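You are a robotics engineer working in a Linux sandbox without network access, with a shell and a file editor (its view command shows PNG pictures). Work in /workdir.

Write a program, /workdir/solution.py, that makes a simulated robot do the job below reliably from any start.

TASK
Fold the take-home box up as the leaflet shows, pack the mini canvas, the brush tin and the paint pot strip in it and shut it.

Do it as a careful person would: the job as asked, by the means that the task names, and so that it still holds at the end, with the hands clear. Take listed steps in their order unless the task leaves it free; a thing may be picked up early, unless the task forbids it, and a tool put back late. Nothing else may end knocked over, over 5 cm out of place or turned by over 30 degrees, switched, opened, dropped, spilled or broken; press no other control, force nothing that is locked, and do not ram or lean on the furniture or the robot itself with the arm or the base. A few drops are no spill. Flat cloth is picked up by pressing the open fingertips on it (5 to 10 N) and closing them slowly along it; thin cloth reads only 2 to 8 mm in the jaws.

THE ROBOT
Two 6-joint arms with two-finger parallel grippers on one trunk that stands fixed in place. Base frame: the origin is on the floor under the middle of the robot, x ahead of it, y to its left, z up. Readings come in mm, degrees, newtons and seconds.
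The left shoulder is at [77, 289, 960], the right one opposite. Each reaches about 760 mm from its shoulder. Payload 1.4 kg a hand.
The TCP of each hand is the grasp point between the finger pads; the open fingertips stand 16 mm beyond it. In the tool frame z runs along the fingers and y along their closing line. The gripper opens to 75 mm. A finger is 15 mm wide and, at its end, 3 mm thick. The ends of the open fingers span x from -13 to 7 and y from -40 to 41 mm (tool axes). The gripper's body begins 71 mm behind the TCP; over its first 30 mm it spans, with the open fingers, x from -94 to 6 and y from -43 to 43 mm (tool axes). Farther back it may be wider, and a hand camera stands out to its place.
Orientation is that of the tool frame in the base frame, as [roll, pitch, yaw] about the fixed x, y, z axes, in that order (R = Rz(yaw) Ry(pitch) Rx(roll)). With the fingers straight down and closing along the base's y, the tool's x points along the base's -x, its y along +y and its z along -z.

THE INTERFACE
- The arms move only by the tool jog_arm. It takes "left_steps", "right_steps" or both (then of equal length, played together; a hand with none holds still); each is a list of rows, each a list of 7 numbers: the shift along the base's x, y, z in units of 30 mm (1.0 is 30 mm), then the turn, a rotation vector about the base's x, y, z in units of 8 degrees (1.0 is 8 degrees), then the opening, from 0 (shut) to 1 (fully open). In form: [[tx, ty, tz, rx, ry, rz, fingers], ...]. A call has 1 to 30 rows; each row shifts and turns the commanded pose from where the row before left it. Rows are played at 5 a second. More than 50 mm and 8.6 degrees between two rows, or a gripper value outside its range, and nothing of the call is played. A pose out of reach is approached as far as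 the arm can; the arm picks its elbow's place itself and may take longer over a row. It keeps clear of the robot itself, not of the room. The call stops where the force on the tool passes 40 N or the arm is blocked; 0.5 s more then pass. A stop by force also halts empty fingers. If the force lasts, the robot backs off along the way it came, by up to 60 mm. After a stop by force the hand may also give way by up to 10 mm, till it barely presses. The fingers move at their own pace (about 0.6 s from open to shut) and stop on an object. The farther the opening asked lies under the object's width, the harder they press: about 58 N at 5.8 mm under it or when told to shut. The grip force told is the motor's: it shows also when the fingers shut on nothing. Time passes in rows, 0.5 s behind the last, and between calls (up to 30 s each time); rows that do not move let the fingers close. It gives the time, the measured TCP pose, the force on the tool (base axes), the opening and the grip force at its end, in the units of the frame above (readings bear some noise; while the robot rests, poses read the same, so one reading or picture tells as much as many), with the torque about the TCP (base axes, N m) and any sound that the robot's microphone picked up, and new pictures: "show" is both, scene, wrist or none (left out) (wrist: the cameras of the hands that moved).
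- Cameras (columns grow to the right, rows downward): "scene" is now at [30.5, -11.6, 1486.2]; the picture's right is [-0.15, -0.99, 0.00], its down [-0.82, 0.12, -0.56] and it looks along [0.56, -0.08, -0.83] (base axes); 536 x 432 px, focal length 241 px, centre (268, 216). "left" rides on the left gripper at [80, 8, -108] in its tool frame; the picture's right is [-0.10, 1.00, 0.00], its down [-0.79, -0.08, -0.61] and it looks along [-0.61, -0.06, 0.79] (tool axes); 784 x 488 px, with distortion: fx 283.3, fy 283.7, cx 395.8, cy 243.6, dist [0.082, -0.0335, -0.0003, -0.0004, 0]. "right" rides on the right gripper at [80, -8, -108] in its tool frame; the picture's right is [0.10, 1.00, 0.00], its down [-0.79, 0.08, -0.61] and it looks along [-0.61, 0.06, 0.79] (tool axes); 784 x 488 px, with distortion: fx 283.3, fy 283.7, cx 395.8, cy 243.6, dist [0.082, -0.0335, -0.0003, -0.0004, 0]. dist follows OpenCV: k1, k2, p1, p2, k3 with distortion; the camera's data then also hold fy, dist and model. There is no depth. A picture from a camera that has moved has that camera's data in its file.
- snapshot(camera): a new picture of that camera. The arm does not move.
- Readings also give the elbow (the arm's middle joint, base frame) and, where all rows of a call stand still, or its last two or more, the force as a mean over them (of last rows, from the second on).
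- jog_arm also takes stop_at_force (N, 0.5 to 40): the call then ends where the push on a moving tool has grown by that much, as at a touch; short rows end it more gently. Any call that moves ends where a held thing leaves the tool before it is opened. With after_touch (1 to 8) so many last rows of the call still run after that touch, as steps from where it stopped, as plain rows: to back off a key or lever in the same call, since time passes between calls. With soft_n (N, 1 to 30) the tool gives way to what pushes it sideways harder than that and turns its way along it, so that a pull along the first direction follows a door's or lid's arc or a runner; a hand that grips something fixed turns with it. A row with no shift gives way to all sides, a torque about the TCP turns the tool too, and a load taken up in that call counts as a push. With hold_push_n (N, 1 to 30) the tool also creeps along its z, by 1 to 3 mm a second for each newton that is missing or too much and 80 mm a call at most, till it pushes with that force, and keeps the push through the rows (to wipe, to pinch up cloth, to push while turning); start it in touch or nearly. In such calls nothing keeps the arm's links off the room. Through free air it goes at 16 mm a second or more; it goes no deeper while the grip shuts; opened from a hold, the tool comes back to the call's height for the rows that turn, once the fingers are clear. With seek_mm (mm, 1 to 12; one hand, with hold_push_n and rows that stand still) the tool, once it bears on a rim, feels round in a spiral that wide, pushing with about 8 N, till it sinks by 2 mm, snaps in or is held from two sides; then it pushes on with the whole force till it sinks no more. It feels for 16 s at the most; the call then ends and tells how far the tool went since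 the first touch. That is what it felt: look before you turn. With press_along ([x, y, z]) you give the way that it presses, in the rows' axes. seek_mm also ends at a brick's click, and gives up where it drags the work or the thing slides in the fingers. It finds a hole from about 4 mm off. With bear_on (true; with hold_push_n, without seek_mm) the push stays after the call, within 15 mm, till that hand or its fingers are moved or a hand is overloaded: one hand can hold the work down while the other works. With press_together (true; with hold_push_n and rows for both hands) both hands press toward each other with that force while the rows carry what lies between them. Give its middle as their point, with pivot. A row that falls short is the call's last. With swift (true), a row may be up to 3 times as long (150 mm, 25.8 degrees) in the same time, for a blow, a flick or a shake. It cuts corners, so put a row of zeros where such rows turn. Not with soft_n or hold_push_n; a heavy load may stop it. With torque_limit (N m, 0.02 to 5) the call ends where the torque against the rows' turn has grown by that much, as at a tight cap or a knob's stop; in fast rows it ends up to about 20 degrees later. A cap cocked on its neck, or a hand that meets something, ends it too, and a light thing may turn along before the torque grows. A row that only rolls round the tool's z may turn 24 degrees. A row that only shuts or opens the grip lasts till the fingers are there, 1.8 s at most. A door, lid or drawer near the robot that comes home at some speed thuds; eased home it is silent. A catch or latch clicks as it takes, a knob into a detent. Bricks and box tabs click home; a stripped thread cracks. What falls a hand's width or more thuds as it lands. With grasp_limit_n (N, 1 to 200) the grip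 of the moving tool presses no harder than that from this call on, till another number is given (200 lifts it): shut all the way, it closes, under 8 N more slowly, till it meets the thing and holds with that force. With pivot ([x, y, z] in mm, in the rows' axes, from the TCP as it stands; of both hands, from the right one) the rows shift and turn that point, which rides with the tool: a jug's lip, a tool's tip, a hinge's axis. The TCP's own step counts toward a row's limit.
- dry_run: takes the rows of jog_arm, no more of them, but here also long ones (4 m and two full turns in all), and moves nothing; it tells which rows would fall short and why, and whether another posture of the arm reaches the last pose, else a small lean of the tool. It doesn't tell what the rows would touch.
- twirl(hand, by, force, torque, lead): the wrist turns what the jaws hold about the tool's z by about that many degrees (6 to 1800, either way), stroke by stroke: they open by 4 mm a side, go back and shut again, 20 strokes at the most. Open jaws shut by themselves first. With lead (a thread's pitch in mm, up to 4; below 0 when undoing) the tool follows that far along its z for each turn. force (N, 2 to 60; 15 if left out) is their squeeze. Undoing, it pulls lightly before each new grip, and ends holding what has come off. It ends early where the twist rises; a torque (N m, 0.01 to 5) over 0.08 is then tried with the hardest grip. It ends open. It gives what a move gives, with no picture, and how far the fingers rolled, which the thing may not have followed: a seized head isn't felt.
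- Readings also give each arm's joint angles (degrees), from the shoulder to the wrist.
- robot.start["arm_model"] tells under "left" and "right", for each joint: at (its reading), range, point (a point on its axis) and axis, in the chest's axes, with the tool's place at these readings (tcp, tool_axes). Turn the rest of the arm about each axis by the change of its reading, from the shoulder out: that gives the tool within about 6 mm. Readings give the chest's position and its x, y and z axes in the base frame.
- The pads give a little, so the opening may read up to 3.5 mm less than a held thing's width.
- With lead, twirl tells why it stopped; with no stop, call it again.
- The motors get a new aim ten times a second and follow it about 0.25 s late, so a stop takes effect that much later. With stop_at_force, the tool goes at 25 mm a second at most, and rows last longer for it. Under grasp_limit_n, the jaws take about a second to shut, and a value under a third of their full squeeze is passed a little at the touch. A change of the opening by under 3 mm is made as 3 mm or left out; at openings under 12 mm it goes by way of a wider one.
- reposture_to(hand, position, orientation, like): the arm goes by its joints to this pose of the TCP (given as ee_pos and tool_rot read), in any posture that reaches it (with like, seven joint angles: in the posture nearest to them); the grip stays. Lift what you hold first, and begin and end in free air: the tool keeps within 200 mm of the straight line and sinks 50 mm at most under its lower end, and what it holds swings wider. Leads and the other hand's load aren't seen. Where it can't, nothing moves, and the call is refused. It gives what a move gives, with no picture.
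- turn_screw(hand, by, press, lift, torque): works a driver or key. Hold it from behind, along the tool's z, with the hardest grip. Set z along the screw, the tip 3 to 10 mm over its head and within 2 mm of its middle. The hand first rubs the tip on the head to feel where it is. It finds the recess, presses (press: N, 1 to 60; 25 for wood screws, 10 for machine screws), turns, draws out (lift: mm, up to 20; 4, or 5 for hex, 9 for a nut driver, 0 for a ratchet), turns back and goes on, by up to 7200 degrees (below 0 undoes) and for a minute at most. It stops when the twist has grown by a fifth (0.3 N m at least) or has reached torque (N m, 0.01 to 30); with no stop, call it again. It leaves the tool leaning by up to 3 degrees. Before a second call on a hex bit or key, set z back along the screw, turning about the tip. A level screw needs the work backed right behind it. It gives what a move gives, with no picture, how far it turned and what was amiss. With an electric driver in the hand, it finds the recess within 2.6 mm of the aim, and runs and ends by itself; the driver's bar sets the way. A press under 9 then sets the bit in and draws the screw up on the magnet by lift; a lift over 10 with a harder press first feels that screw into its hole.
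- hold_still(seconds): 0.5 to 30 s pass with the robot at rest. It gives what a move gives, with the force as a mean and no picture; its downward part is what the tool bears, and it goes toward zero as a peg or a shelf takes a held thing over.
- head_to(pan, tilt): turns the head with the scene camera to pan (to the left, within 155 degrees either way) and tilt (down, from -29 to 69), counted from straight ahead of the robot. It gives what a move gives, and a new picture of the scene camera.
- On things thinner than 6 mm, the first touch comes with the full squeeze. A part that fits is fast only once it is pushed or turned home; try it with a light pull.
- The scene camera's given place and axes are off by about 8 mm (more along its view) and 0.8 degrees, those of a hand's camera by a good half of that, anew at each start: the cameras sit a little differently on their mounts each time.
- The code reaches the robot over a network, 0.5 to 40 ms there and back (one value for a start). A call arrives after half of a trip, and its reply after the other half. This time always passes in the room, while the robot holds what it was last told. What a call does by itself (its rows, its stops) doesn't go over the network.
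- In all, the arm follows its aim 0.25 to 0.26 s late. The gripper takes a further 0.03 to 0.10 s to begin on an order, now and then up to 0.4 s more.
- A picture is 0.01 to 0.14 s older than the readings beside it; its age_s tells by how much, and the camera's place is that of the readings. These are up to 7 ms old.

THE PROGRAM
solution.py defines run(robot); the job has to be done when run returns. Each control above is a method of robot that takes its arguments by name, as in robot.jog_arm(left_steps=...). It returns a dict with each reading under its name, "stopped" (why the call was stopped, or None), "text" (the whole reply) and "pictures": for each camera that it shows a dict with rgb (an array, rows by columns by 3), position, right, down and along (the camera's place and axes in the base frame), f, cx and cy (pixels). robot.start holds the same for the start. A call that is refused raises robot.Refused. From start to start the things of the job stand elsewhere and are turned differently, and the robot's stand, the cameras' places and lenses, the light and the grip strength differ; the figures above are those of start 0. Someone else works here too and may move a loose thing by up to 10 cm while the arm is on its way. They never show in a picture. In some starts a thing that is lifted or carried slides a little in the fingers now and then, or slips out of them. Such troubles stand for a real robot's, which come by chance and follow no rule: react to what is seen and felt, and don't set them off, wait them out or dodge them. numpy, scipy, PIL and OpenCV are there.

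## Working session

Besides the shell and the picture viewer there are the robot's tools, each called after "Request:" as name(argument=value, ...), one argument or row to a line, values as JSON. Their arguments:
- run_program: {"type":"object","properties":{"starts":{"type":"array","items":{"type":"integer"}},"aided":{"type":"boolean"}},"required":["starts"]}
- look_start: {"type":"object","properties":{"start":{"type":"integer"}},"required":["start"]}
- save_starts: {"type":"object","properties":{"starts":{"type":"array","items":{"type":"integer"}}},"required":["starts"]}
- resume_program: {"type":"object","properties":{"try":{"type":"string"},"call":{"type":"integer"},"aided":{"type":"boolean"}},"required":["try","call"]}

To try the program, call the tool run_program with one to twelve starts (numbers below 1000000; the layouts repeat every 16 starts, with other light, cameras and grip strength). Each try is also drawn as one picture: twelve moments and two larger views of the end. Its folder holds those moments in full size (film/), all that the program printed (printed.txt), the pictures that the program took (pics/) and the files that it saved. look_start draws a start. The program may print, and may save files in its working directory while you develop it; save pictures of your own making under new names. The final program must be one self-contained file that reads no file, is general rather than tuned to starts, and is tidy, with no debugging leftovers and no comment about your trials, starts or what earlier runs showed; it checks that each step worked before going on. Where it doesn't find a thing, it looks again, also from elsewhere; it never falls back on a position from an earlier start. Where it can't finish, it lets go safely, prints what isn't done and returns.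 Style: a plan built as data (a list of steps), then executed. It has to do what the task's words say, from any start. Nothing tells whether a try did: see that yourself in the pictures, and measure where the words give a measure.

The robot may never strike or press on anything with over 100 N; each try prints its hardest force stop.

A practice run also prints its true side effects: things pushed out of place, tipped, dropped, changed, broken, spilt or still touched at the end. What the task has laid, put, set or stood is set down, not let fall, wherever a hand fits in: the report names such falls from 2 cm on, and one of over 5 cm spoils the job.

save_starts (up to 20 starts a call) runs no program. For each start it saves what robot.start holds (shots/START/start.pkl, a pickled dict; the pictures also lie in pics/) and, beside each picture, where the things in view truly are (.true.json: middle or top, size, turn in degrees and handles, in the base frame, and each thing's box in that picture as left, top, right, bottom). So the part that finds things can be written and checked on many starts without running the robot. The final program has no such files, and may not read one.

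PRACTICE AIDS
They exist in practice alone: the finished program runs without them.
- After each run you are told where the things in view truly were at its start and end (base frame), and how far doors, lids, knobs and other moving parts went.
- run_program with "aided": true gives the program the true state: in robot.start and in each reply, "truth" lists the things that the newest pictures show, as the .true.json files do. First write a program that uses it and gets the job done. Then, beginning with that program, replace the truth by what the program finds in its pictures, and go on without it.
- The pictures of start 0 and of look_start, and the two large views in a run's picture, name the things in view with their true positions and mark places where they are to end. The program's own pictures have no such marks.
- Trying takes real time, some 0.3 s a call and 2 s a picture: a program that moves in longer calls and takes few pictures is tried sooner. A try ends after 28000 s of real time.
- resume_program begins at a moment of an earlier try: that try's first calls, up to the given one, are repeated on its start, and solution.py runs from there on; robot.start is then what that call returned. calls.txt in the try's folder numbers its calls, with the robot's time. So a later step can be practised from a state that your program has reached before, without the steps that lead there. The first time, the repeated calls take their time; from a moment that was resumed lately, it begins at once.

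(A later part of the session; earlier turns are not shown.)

```bash
cd /workdir/dev; cat job.py
```

```text
SAFE = 110.0
SHUT_FINGERS = np.array([(x, s * np.interp(d, [0, 20, 61], [2.6, 6, 24]), -d) for d in range(0, 62, 2) for x in (5, -5 - d) for s in (1, -1)])
PRESS, ROLL_TORQUE, PINCH, SQUEEZE, PULL = 20.0, 250.0, 22, 9, 5.0
# panel: (middle of its hinge, way out from the hinge, width)
FLAPS = {
    'sideN': ((86.4, 0), (1, 0), 53.3), 'sideF': ((-86.4, 0), (-1, 0), 53.3),
    'wingN': ((82.5, 215), (1, 0), 43.5), 'wingF': ((-82.5, 215), (-1, 0), 43.5),
    'flap': ((0, 316), (0, 1), 45.0), 'top': ((22, -135), (0, -1), 65.6),
}

def sin(deg):
    return np.sin(np.radians(deg))

def cos(deg):
    return np.cos(np.radians(deg))

def lean(deg, toward):
    """The fingers' direction when they are tilted from straight down so as to point that way."""
    return sin(deg) * unit([*toward, 0]) - cos(deg) * Z

class Job:
    def __init__(self, rig):
        self.rig = rig
        rig.job = self
        self.R, self.t = np.eye(3), np.zeros(3)
        self.angle = {name: 0.0 for name in PANELS}

    def pose(self, tip, R, opening=None, pushes=(), twist=(0, 0, 0)):
        """A waypoint from the place between the fingertips and the (point, force) pairs to exert, in the box's frame."""
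        p = np.array(tip, float) - R @ TIP
        F = sum((np.array(f, float) for _, f in pushes), np.zeros(3))
        M = sum((np.cross(at - p, f) for at, f in pushes), np.array(twist, float))
        return self.t + self.R @ p, self.R @ R, opening, np.r_[self.R @ F, self.R @ M]

    def rise(self, *hands, height=SAFE):
        ways = {}
        for h in hands:
            arm = self.rig.arm[h]
            p, R = arm.true(arm.goal, 0 * arm.goal)
            if p[2] < TABLE + height + 10:
                up = np.r_[p[:2], TABLE + height + 16]
                upright = from_rotvec(rotvec(tool(-Z, R[:, 0]) @ R.T)) @ R
                ways[h] = [(up, R if arm.slack([(up, R)]) > 1 else upright)]
        if ways:
            self.rig.move(ways)

    def park(self, *hands):
        self.rise(*hands)
        self.rig.swing({h: (np.array([280.0, 300 if h == 'left' else -300, 900]), rot(Y, -10) @ DOWN, 75) for h in hands})

    def approach(self, h, waypoint, opening=75, clear=70, gap=8):
        """Brings a hand to rest just over a waypoint."""
        p, R = waypoint[:2]
        here = self.rig.arm[h].true()
        if np.linalg.norm(here[0] - p) > 60 or np.linalg.norm(rotvec(R @ here[1].T)) > 35:
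            clear += max(0, max((part @ R[2]).min() * -1 for part in hand_parts(opening)) - 16)
            self.rise(h, height=clear)
            self.rig.swing({h: (np.r_[p[:2], max(p[2] + gap, TABLE + clear + 16)], R, opening)})
        self.rig.go(h, p + gap * Z, R, opening, settle=1)

    def easiest(self, h, plan, choices):
        """The first of the choices whose waypoints the arm reaches with room to spare."""
        slacks = []
        for choice in choices:
            way = plan(choice)
            slacks.append(self.rig.arm[h].slack([(np.r_[way[0][0][:2], TABLE + 95], way[0][1])] + way[::max(1, len(way) // 4)] + way[-1:]))
            if slacks[-1] > 6:
                break
        if max(slacks) < 6: print('   choice', np.argmax(slacks), round(max(slacks)))
        return choices[int(np.argmax(slacks))]

    def drag(self, h, at, to):
        self.look()
        R = self.R.T @ DOWN
        tip, shift = np.array([*at, CARD]), self.R.T @ [*(to - self.t[:2]), 0]
        self.approach(h, self.pose(tip, R))
        push = -10 * Z + 4.5 * unit(shift)
        self.rig.move({h: [self.pose(tip, R), self.pose(tip, R, None, [(tip, -10 * Z)])]}, speed=5)
        self.rig.move({h: [self.pose(tip, R, None, [(tip, push)]), self.pose(tip + shift, R, None, [(tip + shift, push)]), self.pose(tip + shift, R)]}, speed=12)
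        self.t = self.t + self.R @ shift
        self.tell(h, 'dragged')
        self.rise(h, height=30)

    def roller(self, name, R0):
        """Waypoints for a hand with one fingertip on the card, d inside a crease, tilted about that tip."""
        hinge, out, _ = FLAPS[name]
        hinge, out = np.array([*hinge, 0.0]), np.array([*out, 0.0])
        axis = np.cross(out, Z)
        corner = 5 * abs(R0[2, 0])

        def at(d, tilt, gap, opening, press, twist=0.0, pull=0.0):
            inner = hinge - d * out + (CARD + corner * cos(tilt) + 2.5 * max(sin(tilt), 0)) * Z
            Q = rot(axis, tilt)
            return self.pose(inner + Q @ out * gap / 2, Q @ R0, opening, [(inner, -press * Z - pull * out)], axis * twist)
        return at

    def pinch_plan(self, name, start, aim, tilt, R0):
        """Pinches a flat panel between its crease and its edge and tips it up."""
        at, w = self.roller(name, R0), FLAPS[name][2]

        def shut(gap, *rest):
            return at((gap - w) / 2 + 1, -3.5, gap, *rest)

        land = [shut(w + 13, w + 13, 0), shut(w + 13, w + 13, 10, -250), shut(w + 4, w + 3, 10, -250), shut(w + 4, None, PRESS, -500)]
        land += [shut(w + 1.5, w - 7, PRESS, -500)] * 5
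        turn = [at(1, t, w + 1, w - 7, np.interp(t, [15, 40], [PRESS, 14]), min(420, 40 + 20 * t), 4) for t in np.linspace(3, tilt, int(tilt / 6) + 1)]
        back = [at(1, tilt, w + 1, w + 6, 8), at(3, tilt * 0.7, w + 8, 75, 3), at(8, 10, 75, 75, 0)]
        return land, turn, back, tilt + 3

    def roll_plan(self, name, start, aim, tilt, R0):
        """One fingertip holds the card down inside the crease while the other finger rolls the raised panel over."""
        at, w = self.roller(name, R0), FLAPS[name][2]
        d = min(w - 5, 64 - w * cos(start))
        height = min(w * sin(start), w * sin(66) - d * sin(tilt))

        def rolled(phi):
            turn = np.degrees(np.arcsin((height + d * sin(phi)) / w))
            return phi + turn, min(75, w * cos(turn) + d * cos(phi) + 1.4 * sin(turn))

        first = rolled(0)[1]
        land = [at(d, 0, 75, 75, 0), at(d, 0, 75, 75, PRESS)] + [at(d, 0, first, first - 4, PRESS, 0, PULL / 2)] * 5
        turn = []
        for phi in np.linspace(4, tilt, 10):
            angle, gap = rolled(phi)
            turn += [at(d, phi, gap, gap - 4, PRESS, np.clip(60 + 15 * (angle - start), 0, ROLL_TORQUE), PULL)]
        if angle - tilt > 45:
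            angle = max(angle, min(aim, tilt + 90 + np.degrees(np.arcsin(max(0, d * cos(tilt) - 4) / w))))
            over = angle - tilt - 90
            last = d * cos(tilt) - w * sin(over) + 1.4 if over < 0 else (1.4 + d * sin(angle) + 3.3 * cos(angle)) / cos(over)
            turn += [at(d, tilt, g, g - 3, PRESS, ROLL_TORQUE, PULL * min(1, g / 25)) for g in np.linspace(gap, last, int((gap - last) / 3.2) + 1)[1:]]
            gap = last
        back = [at(d, tilt - (tilt - 10) * s, gap + (75 - gap) * s, gap + (75 - gap) * s, 10 - 7 * s, 200 - 200 * s) for s in np.linspace(0, 1, 8)[1:]]
        return land, turn, back + [at(d, 5, 75, 75, 0)], angle

    def bend(self, name):
        return self.angle[name] + (self.angle['inner'] if name == 'top' else 0)

    def stroke(self, h, name, aim):
        arm, out, start = self.rig.arm[h], [*FLAPS[name][1], 0], self.bend(name)
        plan, leans, tilts = (self.pinch_plan, [0], (56, 50, 44, 40, 35)) if start < 15 else (self.roll_plan, [0, 15, -15, 28, -28], (44, 40, 35, 30, 25))
        options = []
        for tilt in tilts:
            for lean in leans:
                for side in (1, -1):
                    R0 = rot(out, lean) @ tool(-Z, side * np.cross(out, Z))
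                    land, turn, back, angle = plan(name, start, aim, tilt, R0)
                    slack = arm.slack([land[0], turn[-1]])
                    options.append((min(angle, aim) - tilt / 4 - abs(lean) / 3 + min(slack, 8) - 200 * (slack < 2), land, turn, back, angle, lean, side, tilt))
        score, land, turn, back, angle, lean, side, tilt = max(options, key=lambda o: o[0])
        print(f'stroke {name} from {start:.0f} to {angle:.0f} tilt {tilt} lean {lean} side {side} score {score:.0f}')
        self.approach(h, land[0], land[0][2], gap=5)
        self.rig.move({h: land}, speed=6, grasp_limit_n=PINCH if start < 15 else SQUEEZE)
        self.rig.move({h: turn}, speed=20, show='wrist')
        self.tell(h, 'top')
        self.rig.robot.hold_still(seconds=4)
        self.rig.move({h: back}, speed=15, grasp_limit_n=200)
        self.rig.picture(h)
        self.angle[name] = 0.555 * angle

    def place(self, h, x, y, at=(0, 30), within=12):
        self.look()
        if np.linalg.norm(self.t[:2] - [x, y]) > within:
            self.drag(h, at, np.array([x, y]))

    def crease(self, h, name, rest, x=None):
        for _ in range(6):
            self.look()
            if self.bend(name) > rest - 4:
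                return
            if x: self.place(h, x, -160)
            self.stroke(h, name, min(22 + (rest - 5) / 0.61, 166 if name[0] != 's' else 137))

    def point(self, name, flat, **angles):
        """Where a point of the flat blank lies in the box's frame, and the outward normal of its panel."""
        R, t = frames({**self.angle, **angles})[name]
        return R @ flat + t, -R[:, 2]

    def hold(self, h, at, tilt=42, press=18):
        """Presses the flat card down with the shut fingers, leaning away from the other hand."""
        self.look()
        tip, toward = np.array([*at, CARD + 1]), 1 if h == 'left' else -1
        R = self.easiest(h, lambda R: [self.pose(tip, R)], [rot(Y, k) @ tool(lean(tilt, (0, toward)), X) for k in (0, 10, 20, 30)])
        self.approach(h, self.pose(tip, R), 0, clear=80)
        self.rig.move({h: [self.pose(tip, R), self.pose(tip, R, None, [(tip, -press * Z)])]}, speed=5)
        self.tell(h, 'hold')

    def curl(self, h, aim):
        """Grips the inner wall by its faces and turns it up, keeping its crease down on the table."""
        self.look()

        def at(angle, slant, opening=0, back=0, press=0, torque=0):
            Q, t = frames({'top': angle})['inner']
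            return self.pose(Q @ [18, -180, CARD / 2] + t - back * Y, Q @ tool([sin(slant), cos(slant), 0], X), opening, [(np.array([18, -144, 0]), -press * Z)], -torque * X)

        slant = self.easiest(h, lambda k: [at(a, k) for a in (32, 70, aim)], (0, -10, -20))
        def scoop(y, press=0):
            R = rot(X, 58) @ tool([sin(slant), 0, -cos(slant)], X)
            lower = np.array([18, y, 2.5 + 5 * abs(R[2, 0])])
            return self.pose(lower + 18 * rot(X, 58) @ Y, R, 36, [(lower, -press * Z)])

        self.approach(h, scoop(-222), 36, clear=50, gap=4)
        self.rig.move({h: [scoop(-222, 4), scoop(-182, 4)]}, speed=6)
        self.tell(h, 'under')
        self.rig.move({h: [at(32, slant, g) for g in (30, 22, 15, 8, 0, 0, 0, 0)]}, speed=8)
        self.tell(h, 'grip')
        self.rig.move({h: [at(a, slant, press=min(12, a - 30), torque=min(300, 20 * (a - 32))) for a in np.linspace(32, aim, 14)]}, speed=10, settle=1)
        self.tell(h, 'top')
        self.rig.robot.hold_still(seconds=3)
        rest = 0.555 * aim
        self.rig.move({h: [at(a, slant) for a in np.linspace(aim, rest, 6)]}, speed=15)
        self.angle['top'] = rest
        self.release(h)

    def release(self, h):
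        arm = self.rig.arm[h]
        p, R = arm.true(arm.goal, 0 * arm.goal)
        self.rig.move({h: [(p, R)] + [(p, R, 20)] * 3 + [(p - 32 * R[:, 2], R)]})
        self.rise(h, height=60)

    def touch(self, name, flat, R, anchor=0.0, floor=9.0, **angles):
        """Where the shut fingertips are when the fingers just touch a panel's outer face, opposite a point of the flat blank."""
        Q, t = frames({**self.angle, **angles})[name]
        flat = np.array([*flat, 0.0]) + anchor * R[:, 2] @ Q
        local = flat + SHUT_FINGERS @ R.T @ Q
        return np.maximum(Q @ (flat - local[inside(PANELS[name][3], local), 2].max() * Z) + t, [-999, -999, floor])

    def tuck(self, h, name, rest):
        """Grips an ear from above and turns it inward, far enough that it springs back to its place."""
        self.look()
        sx, sy, side = (1 if name[-1] == 'N' else -1), (1 if name[0] == 'b' else -1), 'side' + name[-1]
        start, aim = self.angle[name], 22 + (rest - 8) / 0.61

        def at(angle, grip, opening=0, torque=0):
            facing, tilt, ahead = grip
            Q, t = frames({side: 89, name: max(angle, ahead)})[name]
            tip = Q @ [sx * 117, sy * (128 + 10 * facing), CARD / 2] + t
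            R = Q @ tool([-sx * cos(tilt), sy * sin(tilt), 0], facing * sy * Y)
            return self.pose(tip, R, opening, twist=torque * sx * sy * Z)

        grip = self.easiest(h, lambda g: [at(a, g) for a in np.linspace(start, aim, 5)], [(f, k, ahead) for k in (0, -12) for ahead in (0, 12, 24) for f in (-1, 1)])
        self.approach(h, at(start, grip), 70, clear=72, gap=0)
        self.rig.move({h: [at(start, grip, g) for g in (60, 50, 40, 30, 22, 15, 8, 0, 0, 0, 0)]})
        self.tell(h, f'grip {grip}')
        self.rig.move({h: [at(a, grip, 0, min(170, 8 * (a - start))) for a in np.linspace(start, aim, 20)]}, speed=10, settle=1)
        self.tell(h, 'top')
        self.rig.robot.hold_still(seconds=3)
        self.rig.move({h: [at(a, grip) for a in np.linspace(aim, rest, 6)] + [at(rest, grip, 26)] * 4}, speed=15)
        self.angle[name] = rest
        self.rise(h, height=72)

    def fork(self, lower, tilt, gap, slant=0, pushes=()):
        """A waypoint at the front wall, from the place of the outer fingertip."""
        return self.pose(lower + gap / 2 * rot(X, tilt) @ Y, rot(X, tilt) @ rot(Y, slant) @ tool(-Z, X), gap, pushes)

    def prop(self, h, helper):
        """The helper lifts the blank by a side wall, so that the shut fingers can go under the end of the front."""
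        self.look()

        def at(side, facing, opening, raised=0):
            Q, t = frames({side: 88})[side]
            tip = Q @ [FLAPS[side][1][0] * 116, 10, CARD / 2] + t
            S = rot(X, -raised)
            return self.pose(S @ (tip - 361 * Y) + 361 * Y, S @ tool(-Z, facing * Y), opening)

        grip = self.easiest(helper, lambda g: [at(*g, 0)], [(side, f) for side in ('sideN', 'sideF') for f in (1, -1)])
        self.approach(helper, at(*grip, 50), 50, clear=72, gap=0)
        self.rig.move({helper: [at(*grip, g) for g in (40, 30, 22, 15, 8, 0, 0, 0, 0)]})
        self.rig.move({helper: [at(*grip, 0, 3.5)]}, speed=8, settle=1)
        self.tell(helper, 'lifted')
        R = tool(lean(58, (0, 1)), X)
        self.approach(h, self.pose([18, -225, 14], R), 0, clear=50, gap=2)
        self.rig.move({h: [self.pose([18, -183, 14], R)]}, speed=8, settle=1)
        self.tell(h, 'under')
        self.rig.move({helper: [at(*grip, 0, 2.5)] + [at(*grip, 30, 2.5)] * 4}, speed=8)
        self.rise(helper, height=80)

    def ck(self, name):
        self.rig.robot.ckpt(name, job={k: v for k, v in vars(self).items() if k != 'rig'})

    def bend_top(self, h, start, aim):
        """Turns the end of the front up while the front wall stays flat."""
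        self.look()

        def lift(curl):
            R, top = tool(lean(np.interp(curl, [110, 160], [58, 40]), (0, 1)), X), min(curl, 120)
            return self.pose(self.touch('inner', [18, -186], R, floor=12, front=0, top=top, inner=curl - top), R, 0)

        self.rig.follow(h, [lift(a) for a in np.linspace(start, aim, int((aim - start) / 10) + 1)], 15, tries=2)
        self.rig.picture(h); self.tell(h, 'up')
        self.rig.robot.hold_still(seconds=3)
        self.angle.update(top=0.555 * min(aim, 110), inner=0.4 * max(0, aim - 120))
        self.rig.move({h: [lift(a) for a in np.linspace(aim, self.bend('top') - 12, 6)]}, speed=15)

    def pull_front(self, h):
        """Grips the raised inner wall by its faces and draws the front wall up by it."""
        self.look()
        start = self.bend('top')

        def at(front, turn, opening=0, pull=0):
            Q, t = frames({'front': front, 'top': turn - front - 15, 'inner': 15})['inner']
            hinge, normal = self.point('front', [18, -144.6, 0], front=front)
            return self.pose(Q @ [18, -176, CARD / 2] + t, Q @ tool([sin(slant), cos(slant), 0], X), opening, [(hinge, -pull * normal)])

        slant = -15
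        self.approach(h, at(0, start, 44), 44, clear=66, gap=0)
        self.rig.move({h: [at(0, start, g) for g in (36, 28, 20, 12, 0, 0, 0, 0)]})
        self.tell(h, 'grip')
        self.rig.move({h: [at(f, min(start + f, 94), pull=min(4, f / 3)) for f in np.linspace(0, 50, 10)]}, speed=8, settle=1)
        self.tell(h, 'top')
        self.rig.robot.hold_still(seconds=2)
        self.rig.move({h: [at(f, 94) for f in (40, 30, 20)]}, speed=15)
        self.angle['front'] = 22
        self.release(h)

    def lift_front(self, h):
        """Raises the front wall with the shut fingers."""
        self.look()
        R, rest = tool(lean(58, (0, 1)), X), self.angle['top']

        def lift(front, out):
            return self.pose(np.maximum(self.point('front', [18, -91.6 - out, -4], front=front)[0], [-99, -999, 9]), R, 0)

        self.approach(h, lift(0, 85), 0, clear=90, gap=4)
        self.rig.follow(h, [lift(f, out) for f, out in ((0, 65), (0, 48), (15, 46), (30, 45), (45, 45), (56, 45), (67, 45), (77, 45), (84, 45))], 10, tries=2)
        self.rig.picture(h); self.tell(h, 'up')

    def roll(self, h):
        """Rolls the wall top and the inner wall over the ears and squeezes."""
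        self.look()
        rest = self.bend('top')

        def span(front, curl, opened=1.0, push=0):
            top = np.interp(curl, [83, 130], [60, 80])
            upper = self.point('inner', [18, -188, -1], front=front, top=top, inner=curl - top)[0]
            lower = self.point('front', [18, -np.interp(curl, [100, 135, 180], [136, 120, 112]), -1], front=front)[0]
            tilt, gap = np.clip(np.degrees(np.arctan2(*(upper - lower)[:0:-1])), 0, 58), np.linalg.norm(upper - lower)
            return self.fork(lower, tilt, gap * opened, 0, [(upper, push * unit([0, -0.42, -0.9]))])

        self.rig.move({h: [span(80, rest - 5, s) for s in (0.2, 0.4, 0.6, 0.8, 1)]}, speed=8)
        self.rig.picture(h); self.tell(h, 'open')
        for front, curl, push in ((82, 90, 2), (82, 102, 4), (84, 114, 7), (86, 126, 9), (88, 138, 9), (88, 148, 7), (88, 156, 4)):
            self.rig.move({h: [span(front, curl, 1, push)] * 4}, speed=8)
            self.rig.picture(h); self.tell(h, f'curl {front} {curl}')
        V = tool(-Z, X)
        self.rig.move({h: [self.pose([18, -81, 25], V, 27), self.pose([18, -82, 10], V, 27)]}, speed=6, settle=1)
        self.rig.picture(h); self.tell(h, 'low')
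        for gap in (22, 18, 14, 10, 0, 0, 9, 0):
            self.rig.move({h: [self.pose([18, np.interp(gap, [9, 26], [-88, -82]), 8], V, gap)] * 6})
            self.rig.picture(h); self.tell(h, f'gap {gap}')
        self.rig.move({h: [self.pose([18, -88, 10], V, 30)] * 5})
        self.rig.picture(h); self.tell(h, 'open')
        self.angle.update(front=90, top=90, inner=90)

    def seat(self, h):
        """Presses the wall top down, so that the tabs go home."""
        self.look()
        tip = np.array([0, -88, 57.0])
        R = self.easiest(h, lambda R: [self.pose(tip, R)], [tool(-Z, s * Y) for s in (1, -1)])
        self.approach(h, self.pose(tip, R), 50, clear=80, gap=10)
        for F in (0, 8, 16, 24, 30):
            self.rig.move({h: [self.pose(tip, R, 50, [(tip, -F * Z)])] * 5}, speed=5)
            self.rig.picture(h); self.tell(h, f'F{F}')
        self.rig.robot.hold_still(seconds=3)
        self.rig.move({h: [self.pose(tip, R), self.pose(tip + 30 * Z, R)]})
        self.rig.picture(h); self.tell(h, 'off')

    def raise_lid(self, h, aim=88):
        """Grips the flap and lifts the lid by it, which creases the back wall."""
        self.look()
        flap = self.angle['flap']

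        def at(back, opening=0, pull=0.0):
            Q, t = frames({'back': back, 'flap': flap})['flap']
            tip = Q @ [0, 342, CARD / 2] + t
            return self.pose(tip, rot(X, -0.08 * back) @ Q @ tool([-sin(25), -cos(25), 0], X), opening, [(tip, pull * Q[:, 1])])

        self.approach(h, at(0, 40), 40, clear=66, gap=0)
        self.rig.move({h: [at(0, g) for g in (30, 22, 15, 8, 0, 0, 0, 0)]})
        self.tell(h, 'grip')
        self.rig.move({h: [at(a, 0, min(2, a / 10)) for a in np.linspace(0, aim, 14)]}, speed=12, settle=1)
        self.rig.picture('scene'); self.tell(h, 'up')
        self.rig.robot.hold_still(seconds=3)
        self.rig.move({h: [at(a) for a in np.linspace(aim, 44, 8)] + [at(44, 30)] * 4}, speed=15)
        self.angle['back'] = 44
        self.rise(h, height=self.point('flap', [0, 361, 0])[0][2] + 20)

    def lid_pose(self, back, lid, push=0.0, brace=0.0, away=0.0):
        """One finger against the lid's outer face; the other comes to lie behind the back wall as the lid shuts."""
        total = back + lid
        Q, t = frames({'back': back, 'lid': lid})['lid']
        if total < 90:
            front = Q @ [0, 316, -2.5 - away] + t - 45 * Z
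        else:
            front = Q @ [0, 144.4 + np.interp(total, [90, 115, 140, 158, 180], [126, 120, 70, 66, 72]), -2.5 - away] + t
        tilt = np.interp(total, [90, 140, 158, 180], [22, 38, 32.6, 12])
        rear = front + 75 * np.array([0, cos(tilt), -sin(tilt)])
        R = rot(X, -tilt) @ rot(Y, np.interp(total, [60, 130], [25, 0])) @ tool(-Z, X)
        return self.pose((front + rear) / 2, R, 75, [(front, push * Q[:, 2]), (rear, -brace * Y)])

    def swing_lid(self, h, most):
        """Pushes the back wall upright and the lid over."""
        self.look()
        back, lid = self.angle['back'], self.angle['lid']
        way = [(back + (90 - back) * s, lid + (max(lid, 15) - lid) * s) for s in np.linspace(0, 1, 7)] + [(90, a) for a in np.linspace(max(lid, 15), most, 7)[1:]]
        behind = max(0, self.point('flap', [0, 361, 0])[0][1] - self.point('flap', [0, 316, 0])[0][1]) + 18
        p, R = self.lid_pose(back, lid)[:2]
        self.approach(h, (p + self.R @ Y * behind, R), 75, clear=self.point('flap', [0, 361, 0])[0][2] + 10, gap=0)
        for i, (b, l) in enumerate(way):
            self.rig.move({h: [self.lid_pose(b, l, np.interp(b + l, [back + lid, 115], [0, 2.5]))] * 2}, speed=10)
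            if i % 2 == 0: self.rig.picture('scene'); self.tell(h, f'T{b + l:.0f}')

    def block(self, h):
        """Lays the open fingers over the front wall and holds the box down by it."""
        self.look()
        R, tip = tool(lean(58, (0, 1)), -Y), np.array([0, -80, 54.0])
        self.approach(h, self.pose(tip + 6 * Z, R), 75, clear=80, gap=4)
        self.rig.move({h: [self.pose(tip, R), self.pose(tip, R, None, [(np.array([0, -88, 56]), -12 * Z)])]}, speed=6)
        self.tell(h, 'block')

    def paddle(self, y, slope=45, push=0.0):
        """The edges of the open fingers as an upright face over the front wall."""
        return self.pose([0, y, 66], tool(lean(slope, (0, 1)), -Y), 75, [(np.array([0, y, 75]), push * Y)])

    def shut_lid(self, h, helper):
        self.swing_lid(h, 52)
        self.ck('l')
        self.look()
        self.rig.move({helper: [self.paddle(-84, 58), self.paddle(-125, 45), self.paddle(-122, 36)]}, speed=12, settle=1)
        self.rig.move({h: [self.lid_pose(90, 60, 3), self.lid_pose(90, 68, 3)]}, speed=8, settle=1)
        self.rig.picture('scene'); self.tell(h, 'low'); self.look()
        for y, slope, F in ((-112, 36, 0), (-104, 38, 2.5), (-95, 41, 4), (-85, 44, 4.5), (-75, 45, 5)):
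            self.rig.move({helper: [self.paddle(y, slope, F)] * 3, h: [self.lid_pose(90, 68, 3.5, F)] * 3}, speed=6)
            self.rig.picture('scene'); self.tell(helper, f'y{y}')
        for lid, y, F in ((74, -76, 6), (80, -79, 8), (84, -82, 9)):
            self.rig.move({helper: [self.paddle(y, 45, 4)] * 3, h: [self.lid_pose(90, lid, F, 4)] * 3}, speed=6)
            self.rig.picture('scene'); self.tell(h, f'lid{lid}')
        self.rig.move({helper: [self.paddle(-90), self.paddle(-130)], h: [self.lid_pose(90, 86, 8)]}, speed=8)
        for F in (10, 16):
            self.rig.move({h: [self.lid_pose(90, 91, F)] * 4}, speed=8)
            self.rig.picture('scene'); self.tell(h, f'F{F}')
        self.rig.robot.hold_still(seconds=3)
        self.ck('m')
        self.rig.move({h: [self.lid_pose(90, 90), self.lid_pose(90, 90, away=70)]}, speed=8)
        self.rig.picture('scene'); self.tell(h, 'off')
        self.rig.robot.hold_still(seconds=10)
        self.rig.picture('scene'); self.tell(h, 'off')

    def steady(self, h, x=86.4, press=8):
        """Grips a side wall near the front and holds the box down by it."""
        self.look()
        tip, R = np.array([x, -60, 40.0]), tool(lean(44, (0, 1)), -Y)
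        self.approach(h, self.pose(tip, R), 44, clear=72, gap=0)
        self.rig.move({h: [self.pose(tip, R, g) for g in (36, 28, 20, 12, 0, 0, 0, 0)]}, grasp_limit_n=20)
        self.rig.move({h: [self.pose(tip, R, None, [(tip, -press * Z)])]})
        self.tell(h, 'steady')

    def let_go(self, h):
        arm = self.rig.arm[h]
        p, R = arm.true(arm.goal, 0 * arm.goal)
        self.rig.move({h: [(p, R)] + [(p, R, 44)] * 4}, grasp_limit_n=200)
        self.rise(h, height=72)
```

```bash
cd /workdir/dev; cat fit0.py xp.py devjob.py devtools.py load.py res.sh
```

```text
from scipy.ndimage import map_coordinates

def inside(poly, pts):
    poly = np.asarray(poly, float)
    a, b = poly, np.roll(poly, -1, 0)
    x, y = pts[:, :1], pts[:, 1:2]
    with np.errstate(divide='ignore', invalid='ignore'):
        hit = ((a[:, 1] > y) != (b[:, 1] > y)) & (x < a[:, 0] + (y - a[:, 1]) * (b[:, 0] - a[:, 0]) / (b[:, 1] - a[:, 1]))
    return hit.sum(1) % 2 == 1

def flat_edges(step=4.0):
    P, N, S = [], [], []
    for name, (_, _, _, poly) in PANELS.items():
        poly = np.array(poly, float)
        for i, (a, b) in enumerate(zip(poly, np.roll(poly, -1, 0))):
            L = np.linalg.norm(b - a)
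            if L < 8: continue
            n = np.array([b[1] - a[1], a[0] - b[0]]) / L
            k = max(1, int((L - 4) / step))
            for s in (np.arange(k) + .5) / k:
                P.append(a + (b - a) * (2 + s * (L - 4)) / L); N.append(n); S.append((name, i))
    P, N = np.array(P), np.array(N)
    free = np.ones(len(P), bool)
    for name, (_, _, _, poly) in PANELS.items():
        for d in (1.0, 4.0):
            free &= ~inside(poly, P + d * N)
    return np.c_[P[free], np.full(free.sum(), CARD)], np.c_[N[free], np.zeros(free.sum())], [s for s, f in zip(S, free) if f]

FLAT_P, FLAT_N, FLAT_S = flat_edges()

def cardness(rgb):
    im = cv2.GaussianBlur(rgb.astype(np.float32), (0, 0), 0.8)
    return im

def match(cam, img, P, N, reach):
    uv = cam.project(P)
    T = np.cross(N, Z)
    t = cam.project(P + T) - uv
    n = np.stack([t[:, 1], -t[:, 0]], 1); n /= np.linalg.norm(n, axis=1, keepdims=True) + 1e-9
    n *= np.sign(np.sum(n * (cam.project(P + N) - uv), 1))[:, None]
    s = np.arange(-reach - 3, reach + 3.1, 0.5)
    pts = uv[:, None] + n[:, None] * s[None, :, None]
    prof = cv2.remap(img, pts[..., 0].astype(np.float32), pts[..., 1].astype(np.float32), cv2.INTER_LINEAR)
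    g = prof[..., 1]
    step = g[:, :-4] - g[:, 4:]
    step = step[:, 4:-4]
    inn, out = prof[:, :-12], prof[:, 12:]
    warm = lambda c: (c[..., 0] - c[..., 2]) / (c[..., 0] + 10)
    ok = (warm(inn) > 0.12) & (warm(out) > 0.12) & (inn[..., 1] > 1.2 * out[..., 1]) & (inn[..., 1] > 0.78 * inn[..., 0])
    sc = np.where(ok, step / (inn[..., 1] + 30), 0)
    i = np.clip(sc.argmax(1), 1, sc.shape[1] - 2); r = np.arange(len(i))
    a, b, c = step[r, i - 1], step[r, i], step[r, i + 1]
    sub = np.clip(0.5 * (a - c) / np.minimum(a - 2 * b + c, -1e-6), -1, 1)
    d = s[6:-6][i] + 0.5 * sub
    H, W = g.shape[0], 0
    good = (sc[r, i] > 0.08) & (uv[:, 0] > 6) & (uv[:, 1] > 6) & (uv[:, 0] < img.shape[1] - 6) & (uv[:, 1] < img.shape[0] - 6) & ((P - cam.t) @ cam.R[:, 2] > 20)
    m = uv + n * d[:, None]
    if getattr(cam, 'mask', None) is not None:
        for w in (uv, m):
            good &= map_coordinates(cam.mask, w.T[::-1], order=0, cval=1) == 0
    return m, n, good

def fit_cam(cam, Rb, tb, centre=None, reaches=(40, 30, 20, 12, 8, 5, 3, 3), sig=(5, 10)):
    img = cardness(cam.rgb)
    P, N = FLAT_P @ Rb.T + tb, FLAT_N @ Rb.T
    R0, t0 = cam.R.copy(), cam.t.copy()
    c = t0 if centre is None else centre
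    def setx(x):
        Q = from_rotvec(x[:3]); cam.R = Q @ R0; cam.t = c + Q @ (t0 - c) + x[3:]
    x = np.zeros(6)
    prior = np.diag([1 / sig[0]] * 3 + [1 / sig[1]] * 3)
    for reach in reaches:
        setx(x)
        m, n, good = match(cam, img, P, N, reach)
        m, n, Pg = m[good], n[good], P[good]
        for it in range(4):
            def res(x):
                setx(x); return np.sum((cam.project(Pg) - m) * n, 1)
            r = res(x)
            J = np.stack([(res(x + 0.01 * e) - r) / 0.01 for e in np.eye(6)], 1)
            s = max(0.5, reach / (2 + 2 * it))
            w = 1 / (1 + (r / s) ** 2) / s ** 2 * 0.2
            H = J.T @ (J * w[:, None]) + prior ** 2
            x = x - np.linalg.solve(H, J.T @ (w * r) + prior ** 2 @ x)
    r = res(x)
    return x, r, good, np.linalg.inv(H), m, n

def draw(cam, Rb, tb, angles={}, im=None, col=(255, 0, 0), sc=1):
    im = cam.rgb.copy() if im is None else im
    for name, (R, t) in frames(angles).items():
        poly = np.array(PANELS[name][3], float)
        pts = np.concatenate([np.linspace(a, b, 8) for a, b in zip(poly, np.roll(poly, -1, 0))])
        P = (np.c_[pts, np.full(len(pts), CARD)] @ R.T + t) @ Rb.T + tb
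        uv = (cam.project(P) + .5) * sc - .5
        ok = ((P - cam.t) @ cam.R[:, 2] > 10) & (np.abs(uv).max(1) < 3000)
        for i in range(len(uv) - 1):
            if ok[i] and ok[i + 1]:
                cv2.line(im, tuple(np.round(uv[i] * 16).astype(int)), tuple(np.round(uv[i + 1] * 16).astype(int)), col, 1, cv2.LINE_AA, 4)
    return im
def pit(a, az=0, roll=0):
    return rot(Z, az) @ rot(Y, -a) @ DOWN @ rot(Z, roll)

def tell(rig, h, tag=''):
    a = rig.arm[h]
    p, R = a.true(); pg, Rg = a.true(a.goal, 0 * a.goal)
    Rb, tb = rig.robot.box()
    f = lambda v, k=0: ','.join(f'{x:.{k}f}' for x in v)
    print(f"{rig.robot.n} {tag} {h[0]} {f(Rb.T @ (p + R @ TIP - tb), 1)} e={f(Rb.T @ (p - pg))}/{f(Rb.T @ rotvec(R @ Rg.T))} F={f(Rb.T @ a.force)} g={a.gap}/{rig.reply[h + '_finger_force']:.0f} {rig.robot.state()}")

def register(arm, pic, Rb, tb, first=False):
    cam = arm.camera(pic)
    p, R = arm.true()
    R0, t0, best = cam.R, cam.t, None
    for w in ([[0, 0, 0]] + ([[0, 0, 4], [0, 0, -4], [3, 0, 0], [-3, 0, 0]] if first else [])):
        Q = from_rotvec(w); cam.R, cam.t = Q @ R0, p + Q @ (t0 - p)
        x, r, good, C, m, n = fit_cam(cam, Rb, tb, p, reaches=(40, 30, 20, 12, 8, 5, 3, 3) if first else (16, 10, 6, 3, 3))
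        sc = (np.abs(r) < .8).sum()
        if best is None or sc > best[0]: best = (sc, cam.R, cam.t, C, x, good.sum())
    sc, cam.R, cam.t, C, x, n = best
    if sc < 60: print('  reg', arm.name, x, sc, n)
    arm.learn(cam, C)

def calibrate(rig, Rb, tb):
    B = lambda x, y, z: tb + Rb @ [x, y, z]
    for h in ('right', 'left'):
        arm = rig.arm[h]
        s = 1 if h == 'left' else -1
        az = lambda p: np.degrees(np.arctan2(p[1] - 300 * s, p[0] - 60))
        views = [((20, 100, 100), 10, 0), ((60, 0, 80), 25, 70), ((20, 30, 80), 15, -70), ((80, 60, 90), -10, 0)] if h == 'right' else [((20, 0, 100), 20, 30), ((20, -60, 80), 25, 90), ((60, -60, 80), 15, -30), ((80, -30, 90), 0, 30)]
        shots = []
        for i, (at, tilt, roll) in enumerate(views):
            p = B(*at)
            rig.go(h, p, pit(tilt, az(p), roll * (1 if h == 'right' else -1)), settle=1)
            shots.append((arm.q.copy(), arm.side.copy(), rig.robot.snapshot(camera=h)['pictures'][h]))
        cam = arm.camera(shots[-1][2]); cam.rgb = np.max([s[2]['rgb'] for s in shots], 0)
        arm.mount_t = find_tips(cam, *arm.true(), arm.gap); print(h, arm.mount_t)
        for i, (arm.q, arm.side, pic) in enumerate(shots):
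            register(arm, pic, Rb, tb, i == 0)
        rig.go(h, [280, 300 * s, 900], pit(10))

class Hands:
    def __init__(self, rig, Rb, tb):
        self.rig, self.Rb, self.tb = rig, Rb, tb
    def P(self, tip, R, g=None, pushes=(), twist=(0, 0, 0)):
        """pushes: (point, force) pairs in box axes"""
        p = np.array(tip, float) - R @ TIP
        F = sum((np.array(f, float) for at, f in pushes), np.zeros(3))
        M = sum((np.cross(at - p, f) for at, f in pushes), np.array(twist, float))
        return (self.tb + self.Rb @ p, self.Rb @ R, g, np.r_[self.Rb @ F, self.Rb @ M])
    def go(self, h, way, tag=None, **kw):
        self.rig.move({h: [self.P(*w) for w in way]}, **kw)
        if tag is not None:
            tell(self.rig, h, tag)
    def look(self, cam='scene'):
        self.rig.picture(cam); print('      ', self.rig.robot.state())

def fix_mount(rig):
    for a in rig.arm.values():
        a.mount_t = a.mount_t + [0, 0, -2.8]; a.refit(); a.refit()
def _look(self):
    spy = self.rig.robot
    T = spy.truth
    b = T['take-home box']
    P, Q = [(0, 0)], [b['centre'][:2]]
    for k, p in (('right side', (86.4, 0)), ('left side', (-86.4, 0)), ('front wall', (0, -91.6)), ('back wall', (0, 91.6))):
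        if k in T and T[k]['n'] == b['n']:
            P.append(p); Q.append(T[k]['pivot'][:2])
    P, Q = np.array(P, float), np.array(Q, float)
    yaw = b['yaw']
    if len(P) >= 4:
        p, q = P - P.mean(0), Q - Q.mean(0)
        yaw = np.degrees(np.arctan2((p[:, 0] * q[:, 1] - p[:, 1] * q[:, 0]).sum(), (p * q).sum()))
    self.R = rot(Z, yaw)
    self.t = np.r_[Q.mean(0) - self.R[:2, :2] @ P.mean(0), TABLE]
    self.angle.update(spy.angles())
def _tell(self, h, tag=''):
    tell(self.rig, h, tag)
    if np.linalg.norm(self.rig.robot.box()[1] - self.t) > globals().get('DRIFT', 30): raise Trouble('box moved')
Job.look, Job.tell = _look, _tell

def dev(robot, steps, fix=False, scene=True):
    spy, rig = begin(robot)
    job = Job(rig)
    vars(job).update(getattr(spy, 'extra', {}).get('job', {}) if 'RESUME' in globals() else {})
    try:
        if fix: fix_mount(rig)
        if scene: rig.picture('scene')
        job.look()
        for step in steps:
            if step[0] == 'ck':
                spy.ckpt(step[1], job={k: v for k, v in vars(job).items() if k != 'rig'})
            elif callable(step[0]):
                step[0](job, *step[1:])
            else:
                getattr(job, step[0])(*step[1:])
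            if 'AFTER' in globals(): AFTER(step)
        print(spy.state(True))
    finally:
        spy.save()

def verbose(job, v):
    global VERBOSE; VERBOSE = v
import pickle, os
np.set_printoptions(suppress=True, precision=1, linewidth=200)
class Spy:
    """dev only: logs every call."""
    def __init__(self, robot):
        self.robot, self.start, self.Refused = robot, robot.start, robot.Refused
        self.log, self.n, self.truth, self.rig = [], 0, {}, None
        self.see(robot.start)
    def see(self, r):
        for t in r.get('truth', []) or []:
            self.truth[t['name'].replace('take-home box ', '')] = dict(t, n=self.n)
    def __getattr__(self, name):
        f = getattr(self.robot, name)
        def call(**kw):
            r = f(**kw)
            self.n += 1
            self.see(r)
            extra = [l for l in r['text'].split('\n') if not l.startswith(('time_s', 'left_', 'right_', 'chest', 'head', 'left joints', 'right joints', 'truth', 'taken', 'stop'))]
            if r['stopped'] or extra: print('   !', self.n, (r['stopped'] or '')[:90], extra)
            d = {k: v for k, v in r.items() if k != 'text'}
            d.update(n=self.n, call=name, kw=kw)
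            if self.rig is not None:
                d['arms'] = {h: dict(goal=a.goal.copy(), side=a.side.copy(), q_cmd=a.q_cmd.copy(), error=a.error.copy(), fix=a.fix.copy(), mount_t=a.mount_t.copy(), q=a.q.copy(), gap=a.gap) for h, a in self.rig.arm.items()}
            self.log.append(d)
            return r
        return call
    def ckpt(self, name, **extra):
        import copy
        st = dict(n=self.n, truth=self.truth, extra=extra, arms={h: {k: (vars(v) if k == 'kin' else v) for k, v in vars(a).items()} for h, a in self.rig.arm.items()})
        pickle.dump(st, open(f'ck_{name}.pkl', 'wb'))
        print('CKPT', name, self.n)
    def save(self):
        pickle.dump(self.log, open('log.pkl', 'wb'))
    def angles(self):
        names = {'right side': 'sideN', 'left side': 'sideF', 'right front ear': 'fearN', 'left front ear': 'fearF', 'right back ear': 'bearN', 'left back ear': 'bearF', 'front wall': 'front', 'wall top': 'top', 'inner wall': 'inner', 'back wall': 'back', 'lid': 'lid', 'lid flap': 'flap', 'right lid wing': 'wingN', 'left lid wing': 'wingF'}
        return {v: self.truth[k]['now'] for k, v in names.items() if k in self.truth}
    def state(self, full=False):
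        b = self.truth['take-home box']
        a = self.angles()
        a['box'] = np.array([*b['centre'], b['yaw'], b['tilt']], float)
        old = {} if full else self.__dict__.setdefault('told', {})
        new = {k: v for k, v in a.items() if np.abs(v - old.get(k, 0)).max() > 1.2}
        old.update(new)
        return ' '.join(f"{k}={','.join(f'{x:.0f}' for x in np.atleast_1d(v))}" for k, v in new.items())
    def box(self):
        b = self.truth['take-home box']
        return rot(Z, b['yaw']), np.array([b['centre'][0], b['centre'][1], TABLE])

def begin(robot):
    spy = Spy(robot)
    if 'RESUME' in globals():
        import base64, zlib
        st = pickle.loads(zlib.decompress(base64.b64decode(RESUME)))
        rig = Rig.__new__(Rig); rig.robot, rig.reply, rig.arm = spy, robot.start, {}
        for h, v in st['arms'].items():
            a = Arm.__new__(Arm); vars(a).update(v)
            k = Kin.__new__(Kin); vars(k).update(v['kin']); a.kin = k
            rig.arm[h] = a
        spy.n = st['n']; spy.truth = {**st['truth'], **spy.truth}; spy.extra = st['extra']
    else:
        rig = Rig(spy)
    spy.rig = rig
    return spy, rig
import os,glob,pickle,sys
D=os.path.dirname(os.path.abspath('/workdir/dev/x'))
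for f in ('kin','cam','model','fit0','arm'): exec(open(f'{D}/{f}.py').read())
np.set_printoptions(suppress=True,precision=2,linewidth=200)
def rundir(n): return glob.glob(f'/workdir/runs/{n:03d}_*')[0]
def log(n): return pickle.load(open(rundir(n)+'/log.pkl','rb'))
def tile(ims,cols,out='/workdir/pics/a.png'):
    h=max(i.shape[0] for i in ims);w=max(i.shape[1] for i in ims)
    W=np.zeros((h*((len(ims)+cols-1)//cols),w*cols,3),np.uint8)
    for i,im in enumerate(ims): W[(i//cols)*h:(i//cols)*h+im.shape[0],(i%cols)*w:(i%cols)*w+im.shape[1]]=im
    cv2.imwrite(out,W[...,::-1])
def arms(run,name):
    st=pickle.load(open(rundir(run)+f'/ck_{name}.pkl','rb')); out={}
    for h,v in st['arms'].items():
        a=Arm.__new__(Arm); vars(a).update(v); k=Kin.__new__(Kin); vars(k).update(v['kin']); a.kin=k; out[h]=a
    return out
NAMES={'right side': 'sideN', 'left side': 'sideF', 'right front ear': 'fearN', 'left front ear': 'fearF', 'right back ear': 'bearN', 'left back ear': 'bearF', 'front wall': 'front', 'wall top': 'top', 'inner wall': 'inner', 'back wall': 'back', 'lid': 'lid', 'lid flap': 'flap', 'right lid wing': 'wingN', 'left lid wing': 'wingF'}
def replay(run,A):
    T={}
    for d in log(run):
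        for t in d.get('truth') or []: T[t['name'].replace('take-home box ','')]=t
        for h,a in A.items():
            vars(a).update({k:v for k,v in d['arms'][h].items()})
            if h+'_ee_pos' in d: a.read(d)
        b=T.get('take-home box')
        yield d,(rot(Z,b['yaw']),np.array([*b['centre'][:2],TABLE])) if b else None,{v:T[k]['now'] for k,v in NAMES.items() if k in T}
#!/bin/bash
# res.sh RUN NAME : writes resume.py
cd /workdir/dev; python3 - "$@" <<'P'
import sys,glob,base64,zlib,pickle
d=glob.glob(f'/workdir/runs/{int(sys.argv[1]):03d}_*')[0]
b=open(f'{d}/ck_{sys.argv[2]}.pkl','rb').read()
open('resume.py','w').write('RESUME = "%s"\n'%base64.b64encode(zlib.compress(b)).decode())
print(d.split('/')[-1],'call',pickle.loads(b)['n'])
P
```

```bash
cd /workdir/dev; cat mock.py t13.py; ls /workdir/runs | tail -80 | tr '\n' ' '; du -sh /workdir/runs; cat /workdir/shots/3/pics/000_scene.true.json | head -c 3000
```

```text
import os,pickle,sys,time,numpy as np
os.makedirs('/tmp/mock',exist_ok=True); os.chdir('/tmp/mock')
G={'__name__':'x'}; exec(compile(open('/workdir/solution.py').read(),'solution.py','exec'),G)
st=pickle.load(open('/workdir/shots/3/start.pkl','rb'))
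T=[0.0]
class Fake:
    start=st; Refused=Exception
    def __getattr__(self,n):
        def f(**k):
            rows=len(k.get('left_steps') or k.get('right_steps') or [])
            T[0]+=0.2*rows+0.5+k.get('seconds',0)
            return dict({a:b for a,b in st.items() if a!='truth'},stopped=None,text='time_s')
        return f
def take(self,reply):
    self.reply=reply
    for a in self.arm.values(): a.q=a.goal+a.flex(a.goal,a.load); a.gap=max(a.opening,2.5)
G['Arm'].felt=lambda *a: np.zeros(6); G['Rig'].take=take; G['Rig'].settle=lambda *a,**k: False
look=G['Job'].look; first=[1]
def lk(self,*a,**k):
    if first: look(self); first.clear()
G['Job'].look=lk; G['Job'].tell=lambda *a,**k: None
G['Spy'].ckpt=lambda *a,**k: None; G['Spy'].save=lambda s: None; G['Spy'].state=lambda *s: ''
G['MOCK']=True
BOX={'body':([-94,-43,-150],[6,43,-71]),'cam':([58,-30,-130],[102,30,-88]),'wrist':([-84,-40,-270],[-4,40,-150]),'fing':([-64,-23,-71],[7,23,-45])}
JOB=[]; WORST={}
init=G['Job'].__init__
def ini(self,*a): init(self,*a); JOB.append(self)
G['Job'].__init__=ini
def pts(lo,hi,n=5): return np.stack(np.meshgrid(*[np.linspace(a,b,n) for a,b in zip(lo,hi)]),-1).reshape(-1,3)
def dist(P,lo,hi): return np.linalg.norm(np.maximum(0,np.maximum(lo-P,P-hi)),axis=1).min()
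def note(k,d):
    if d<WORST.get(k,1e9): WORST[k]=d
play=G['Rig'].play
def pl(self,paths,**k):
    j=JOB[0]; O={}
    for name,(R,t) in G['frames'](j.angle).items():
        poly=np.array(G['PANELS'][name][3],float)
        P=np.concatenate([np.linspace(a,b,12) for a,b in zip(poly,np.roll(poly,-1,0))])
        O[name]=(np.c_[P,np.full(len(P),1.4)]@R.T+t)@j.R.T+j.t
    for i in range(0,max(len(p) for p in paths.values()),2):
        S={}
        for h,a in self.arm.items():
            q,g=(paths[h][min(i,len(paths[h])-1)][:2]) if h in paths else (a.goal,a.opening)
            S[h]=(*a.true(q,0*q),g)
        for h in paths:
            p,R,g=S[h]; po,Ro,_=S['left' if h=='right' else 'right']
            for part,(lo,hi) in BOX.items():
                lo,hi=np.array(lo,float),np.array(hi,float)
                if part=='fing': lo[1]-=g/2; hi[1]+=g/2
                W=pts(lo,hi)@R.T+p
                note((h[0],part,'table'),W[:,2].min()-730)
                for name,P in O.items(): note((h[0],part,name),dist((P-p)@R,lo,hi))
                for o,(l2,h2) in BOX.items(): note((h[0],part,'other-'+o),dist((W-po)@Ro,np.array(l2),np.array(h2))-35)
    return play(self,paths,**k)
G['Rig'].play=pl
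def report(step):
    w=sorted((d,k) for k,d in WORST.items() if d<12)[:4]; WORST.clear()
    if w: print('  near:',step[:3],[(' '.join(k),round(d)) for d,k in w])
G['AFTER']=report
t=time.time(); G['run'](Fake()); print(f'mock ok: sim {T[0]:.0f}s cpu {time.time()-t:.1f}s')
from load import *
ims=[]
for s in range(16):
    st=pickle.load(open(f'/workdir/shots/{s}/start.pkl','rb'))
    c=Cam(st['pictures']['scene'])
    xs,ys=np.meshgrid(np.arange(850,50,-3.),np.arange(550,-750,-3.),indexing='ij')
    im=c.warp(np.stack([xs,ys,730+0*xs],-1)).copy()
    for x in (200,400,600): cv2.line(im,(0,int((850-x)/3)),(10,int((850-x)/3)),(255,255,0),1)
    cv2.putText(im,str(s),(12,20),0,.6,(255,255,255),2)
    ims.append(im)
tile(ims,4)
002_start1 003_start3 004_start3 005_start3 006_start3 007_start3 008_start3 009_start3 010_start3 011_start3 012_start3 013_start3 014_start3 015_start3 016_start3 017_start3 018_start3 019_start3 020_start3 021_start3 022_start0 022_start1 022_start2 022_start3 023_start3 024_start3 025_start3 026_start3 027_start3 028_start3 029_start3 030_start3 031_start3 032_start3 033_start3 034_start3 035_start3 036_start3 037_start3 038_start3 039_start3 040_start3 041_start3 042_start3 043_start3 044_start3 045_start3 046_start3 047_start3 048_start3 049_start3 050_start3 051_start3 052_start3 053_start3 054_start3 055_start3 056_start3 057_start3 058_start3 059_start3 060_start3 061_start3 062_start3 063_start3 064_start3 065_start3 066_start3 067_start3 068_start3 069_start3 070_start3 071_start3 072_start3 073_start3 074_start3 075_start3 1.5G	/workdir/runs
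{"time_s": 0.0, "things": [{"name": "take-home box", "centre": [417.0, -124.0, 731.0], "size": [173.0, 183.0, 3.0], "yaw": 177.0, "tilt": 0, "foot_top_z": [730.0, 733.0], "box": [298, 187, 358, 242]}, {"name": "mini canvas", "centre": [399.0, 162.0, 738.0], "size": [70.0, 50.0, 16.0], "yaw": -160.0, "tilt": 0, "foot_top_z": [730.0, 746.0], "box": [234, 195, 252, 218]}, {"name": "take-home box inside", "top": [417.0, -126.0, 733.0], "size": [146.0, 146.0], "yaw": 177.0}, {"name": "brush tin", "centre": [417.0, 246.0, 738.0], "size": [100.0, 36.0, 16.0], "yaw": 3.0, "tilt": 0, "foot_top_z": [730.0, 746.0], "box": [212, 185, 227, 213]}, {"name": "paint pot strip", "centre": [281.0, 88.0, 739.0], "size": [112.0, 26.0, 18.0], "yaw": -134.0, "tilt": 0, "foot_top_z": [730.0, 748.0], "box": [246, 226, 273, 257]}, {"name": "take-home box inner wall", "centre": [427.0, 54.0, 731.0], "handles": [[428.0, 72.0, 731.0]], "moves": "turns", "axis": [1.0, -0.05, 0.0], "pivot": [425.0, 27.0, 731.0], "now": -0.0, "shut_open": [90.0, 0.0], "box": [264, 183, 288, 227]}, {"name": "take-home box right side", "centre": [304.0, -118.0, 731.0], "moves": "turns", "axis": [0.05, 1.0, 0.0], "pivot": [331.0, -119.0, 731.0], "now": 0.0, "shut_open": [90.0, 0.0], "box": [296, 232, 354, 258]}, {"name": "take-home box wall top", "centre": [425.0, 24.0, 731.0], "moves": "turns", "axis": [1.0, -0.05, 0.0], "pivot": [425.0, 21.0, 731.0], "now": -0.0, "shut_open": [90.0, 0.0], "box": [279, 185, 289, 228]}, {"name": "take-home box right front ear", "centre": [311.0, 0.0, 731.0], "handles": [[316.0, 22.0, 731.0]], "moves": "turns", "axis": [1.0, -0.05, 0.0], "pivot": [308.0, -30.0, 731.0], "now": -0.0, "shut_open": [90.0, 0.0], "box": [278, 229, 298, 246]}, {"name": "take-home box front wall", "centre": [423.0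, -6.0, 731.0], "moves": "turns", "axis": [1.0, -0.05, 0.0], "pivot": [422.0, -32.0, 731.0], "now": -0.0, "shut_open": [90.0, 0.0], "box": [281, 184, 305, 232]}, {"name": "take-home box right back ear", "centre": [298.0, -235.0, 731.0], "handles": [[301.0, -258.0, 731.0]], "moves": "turns", "axis": [-1.0, 0.05, 0.0], "pivot": [299.0, -206.0, 731.0], "now": 0.0, "shut_open": [90.0, 0.0], "box": [354, 242, 374, 260]}, {"name": "take-home box back wall", "centre": [411.0, -242.0, 731.0], "moves": "turns", "axis": [-1.0, 0.05, 0.0], "pivot": [412.0, -215.0, 731.0], "now": -0.0, "shut_open": [90.0, 0.0], "box": [355, 195, 373, 245]}, {"name": "take-home box left front ear", "centre": [536.0, -12.0, 731.0], "handles": [[527.0, 11.0, 731.0]], "moves": "turns", "axis": [1.0, -0.05, 0.0], "pivot": [535.0, -42.0, 731.0], "now": -0.0, "shut_open": [90.0, 0.0], "box": [289, 173, 307, 186]}, {"name": "take-home box left side", "centre": [530.0, -130.0, 731.0], "moves": "turns", "axis": [-0.05, -1.0, 0.0], "pivot": [504.0, -128.0, 731.0], "now": 0.0, "shut_open": [90.0, 0.0], "box": [305, 174, 357, 195]}, {"name": "box leaflet", "centre": [657.0, 44.0, 863.0], "size": [420.0, 193.0, 265.0], "ya
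```

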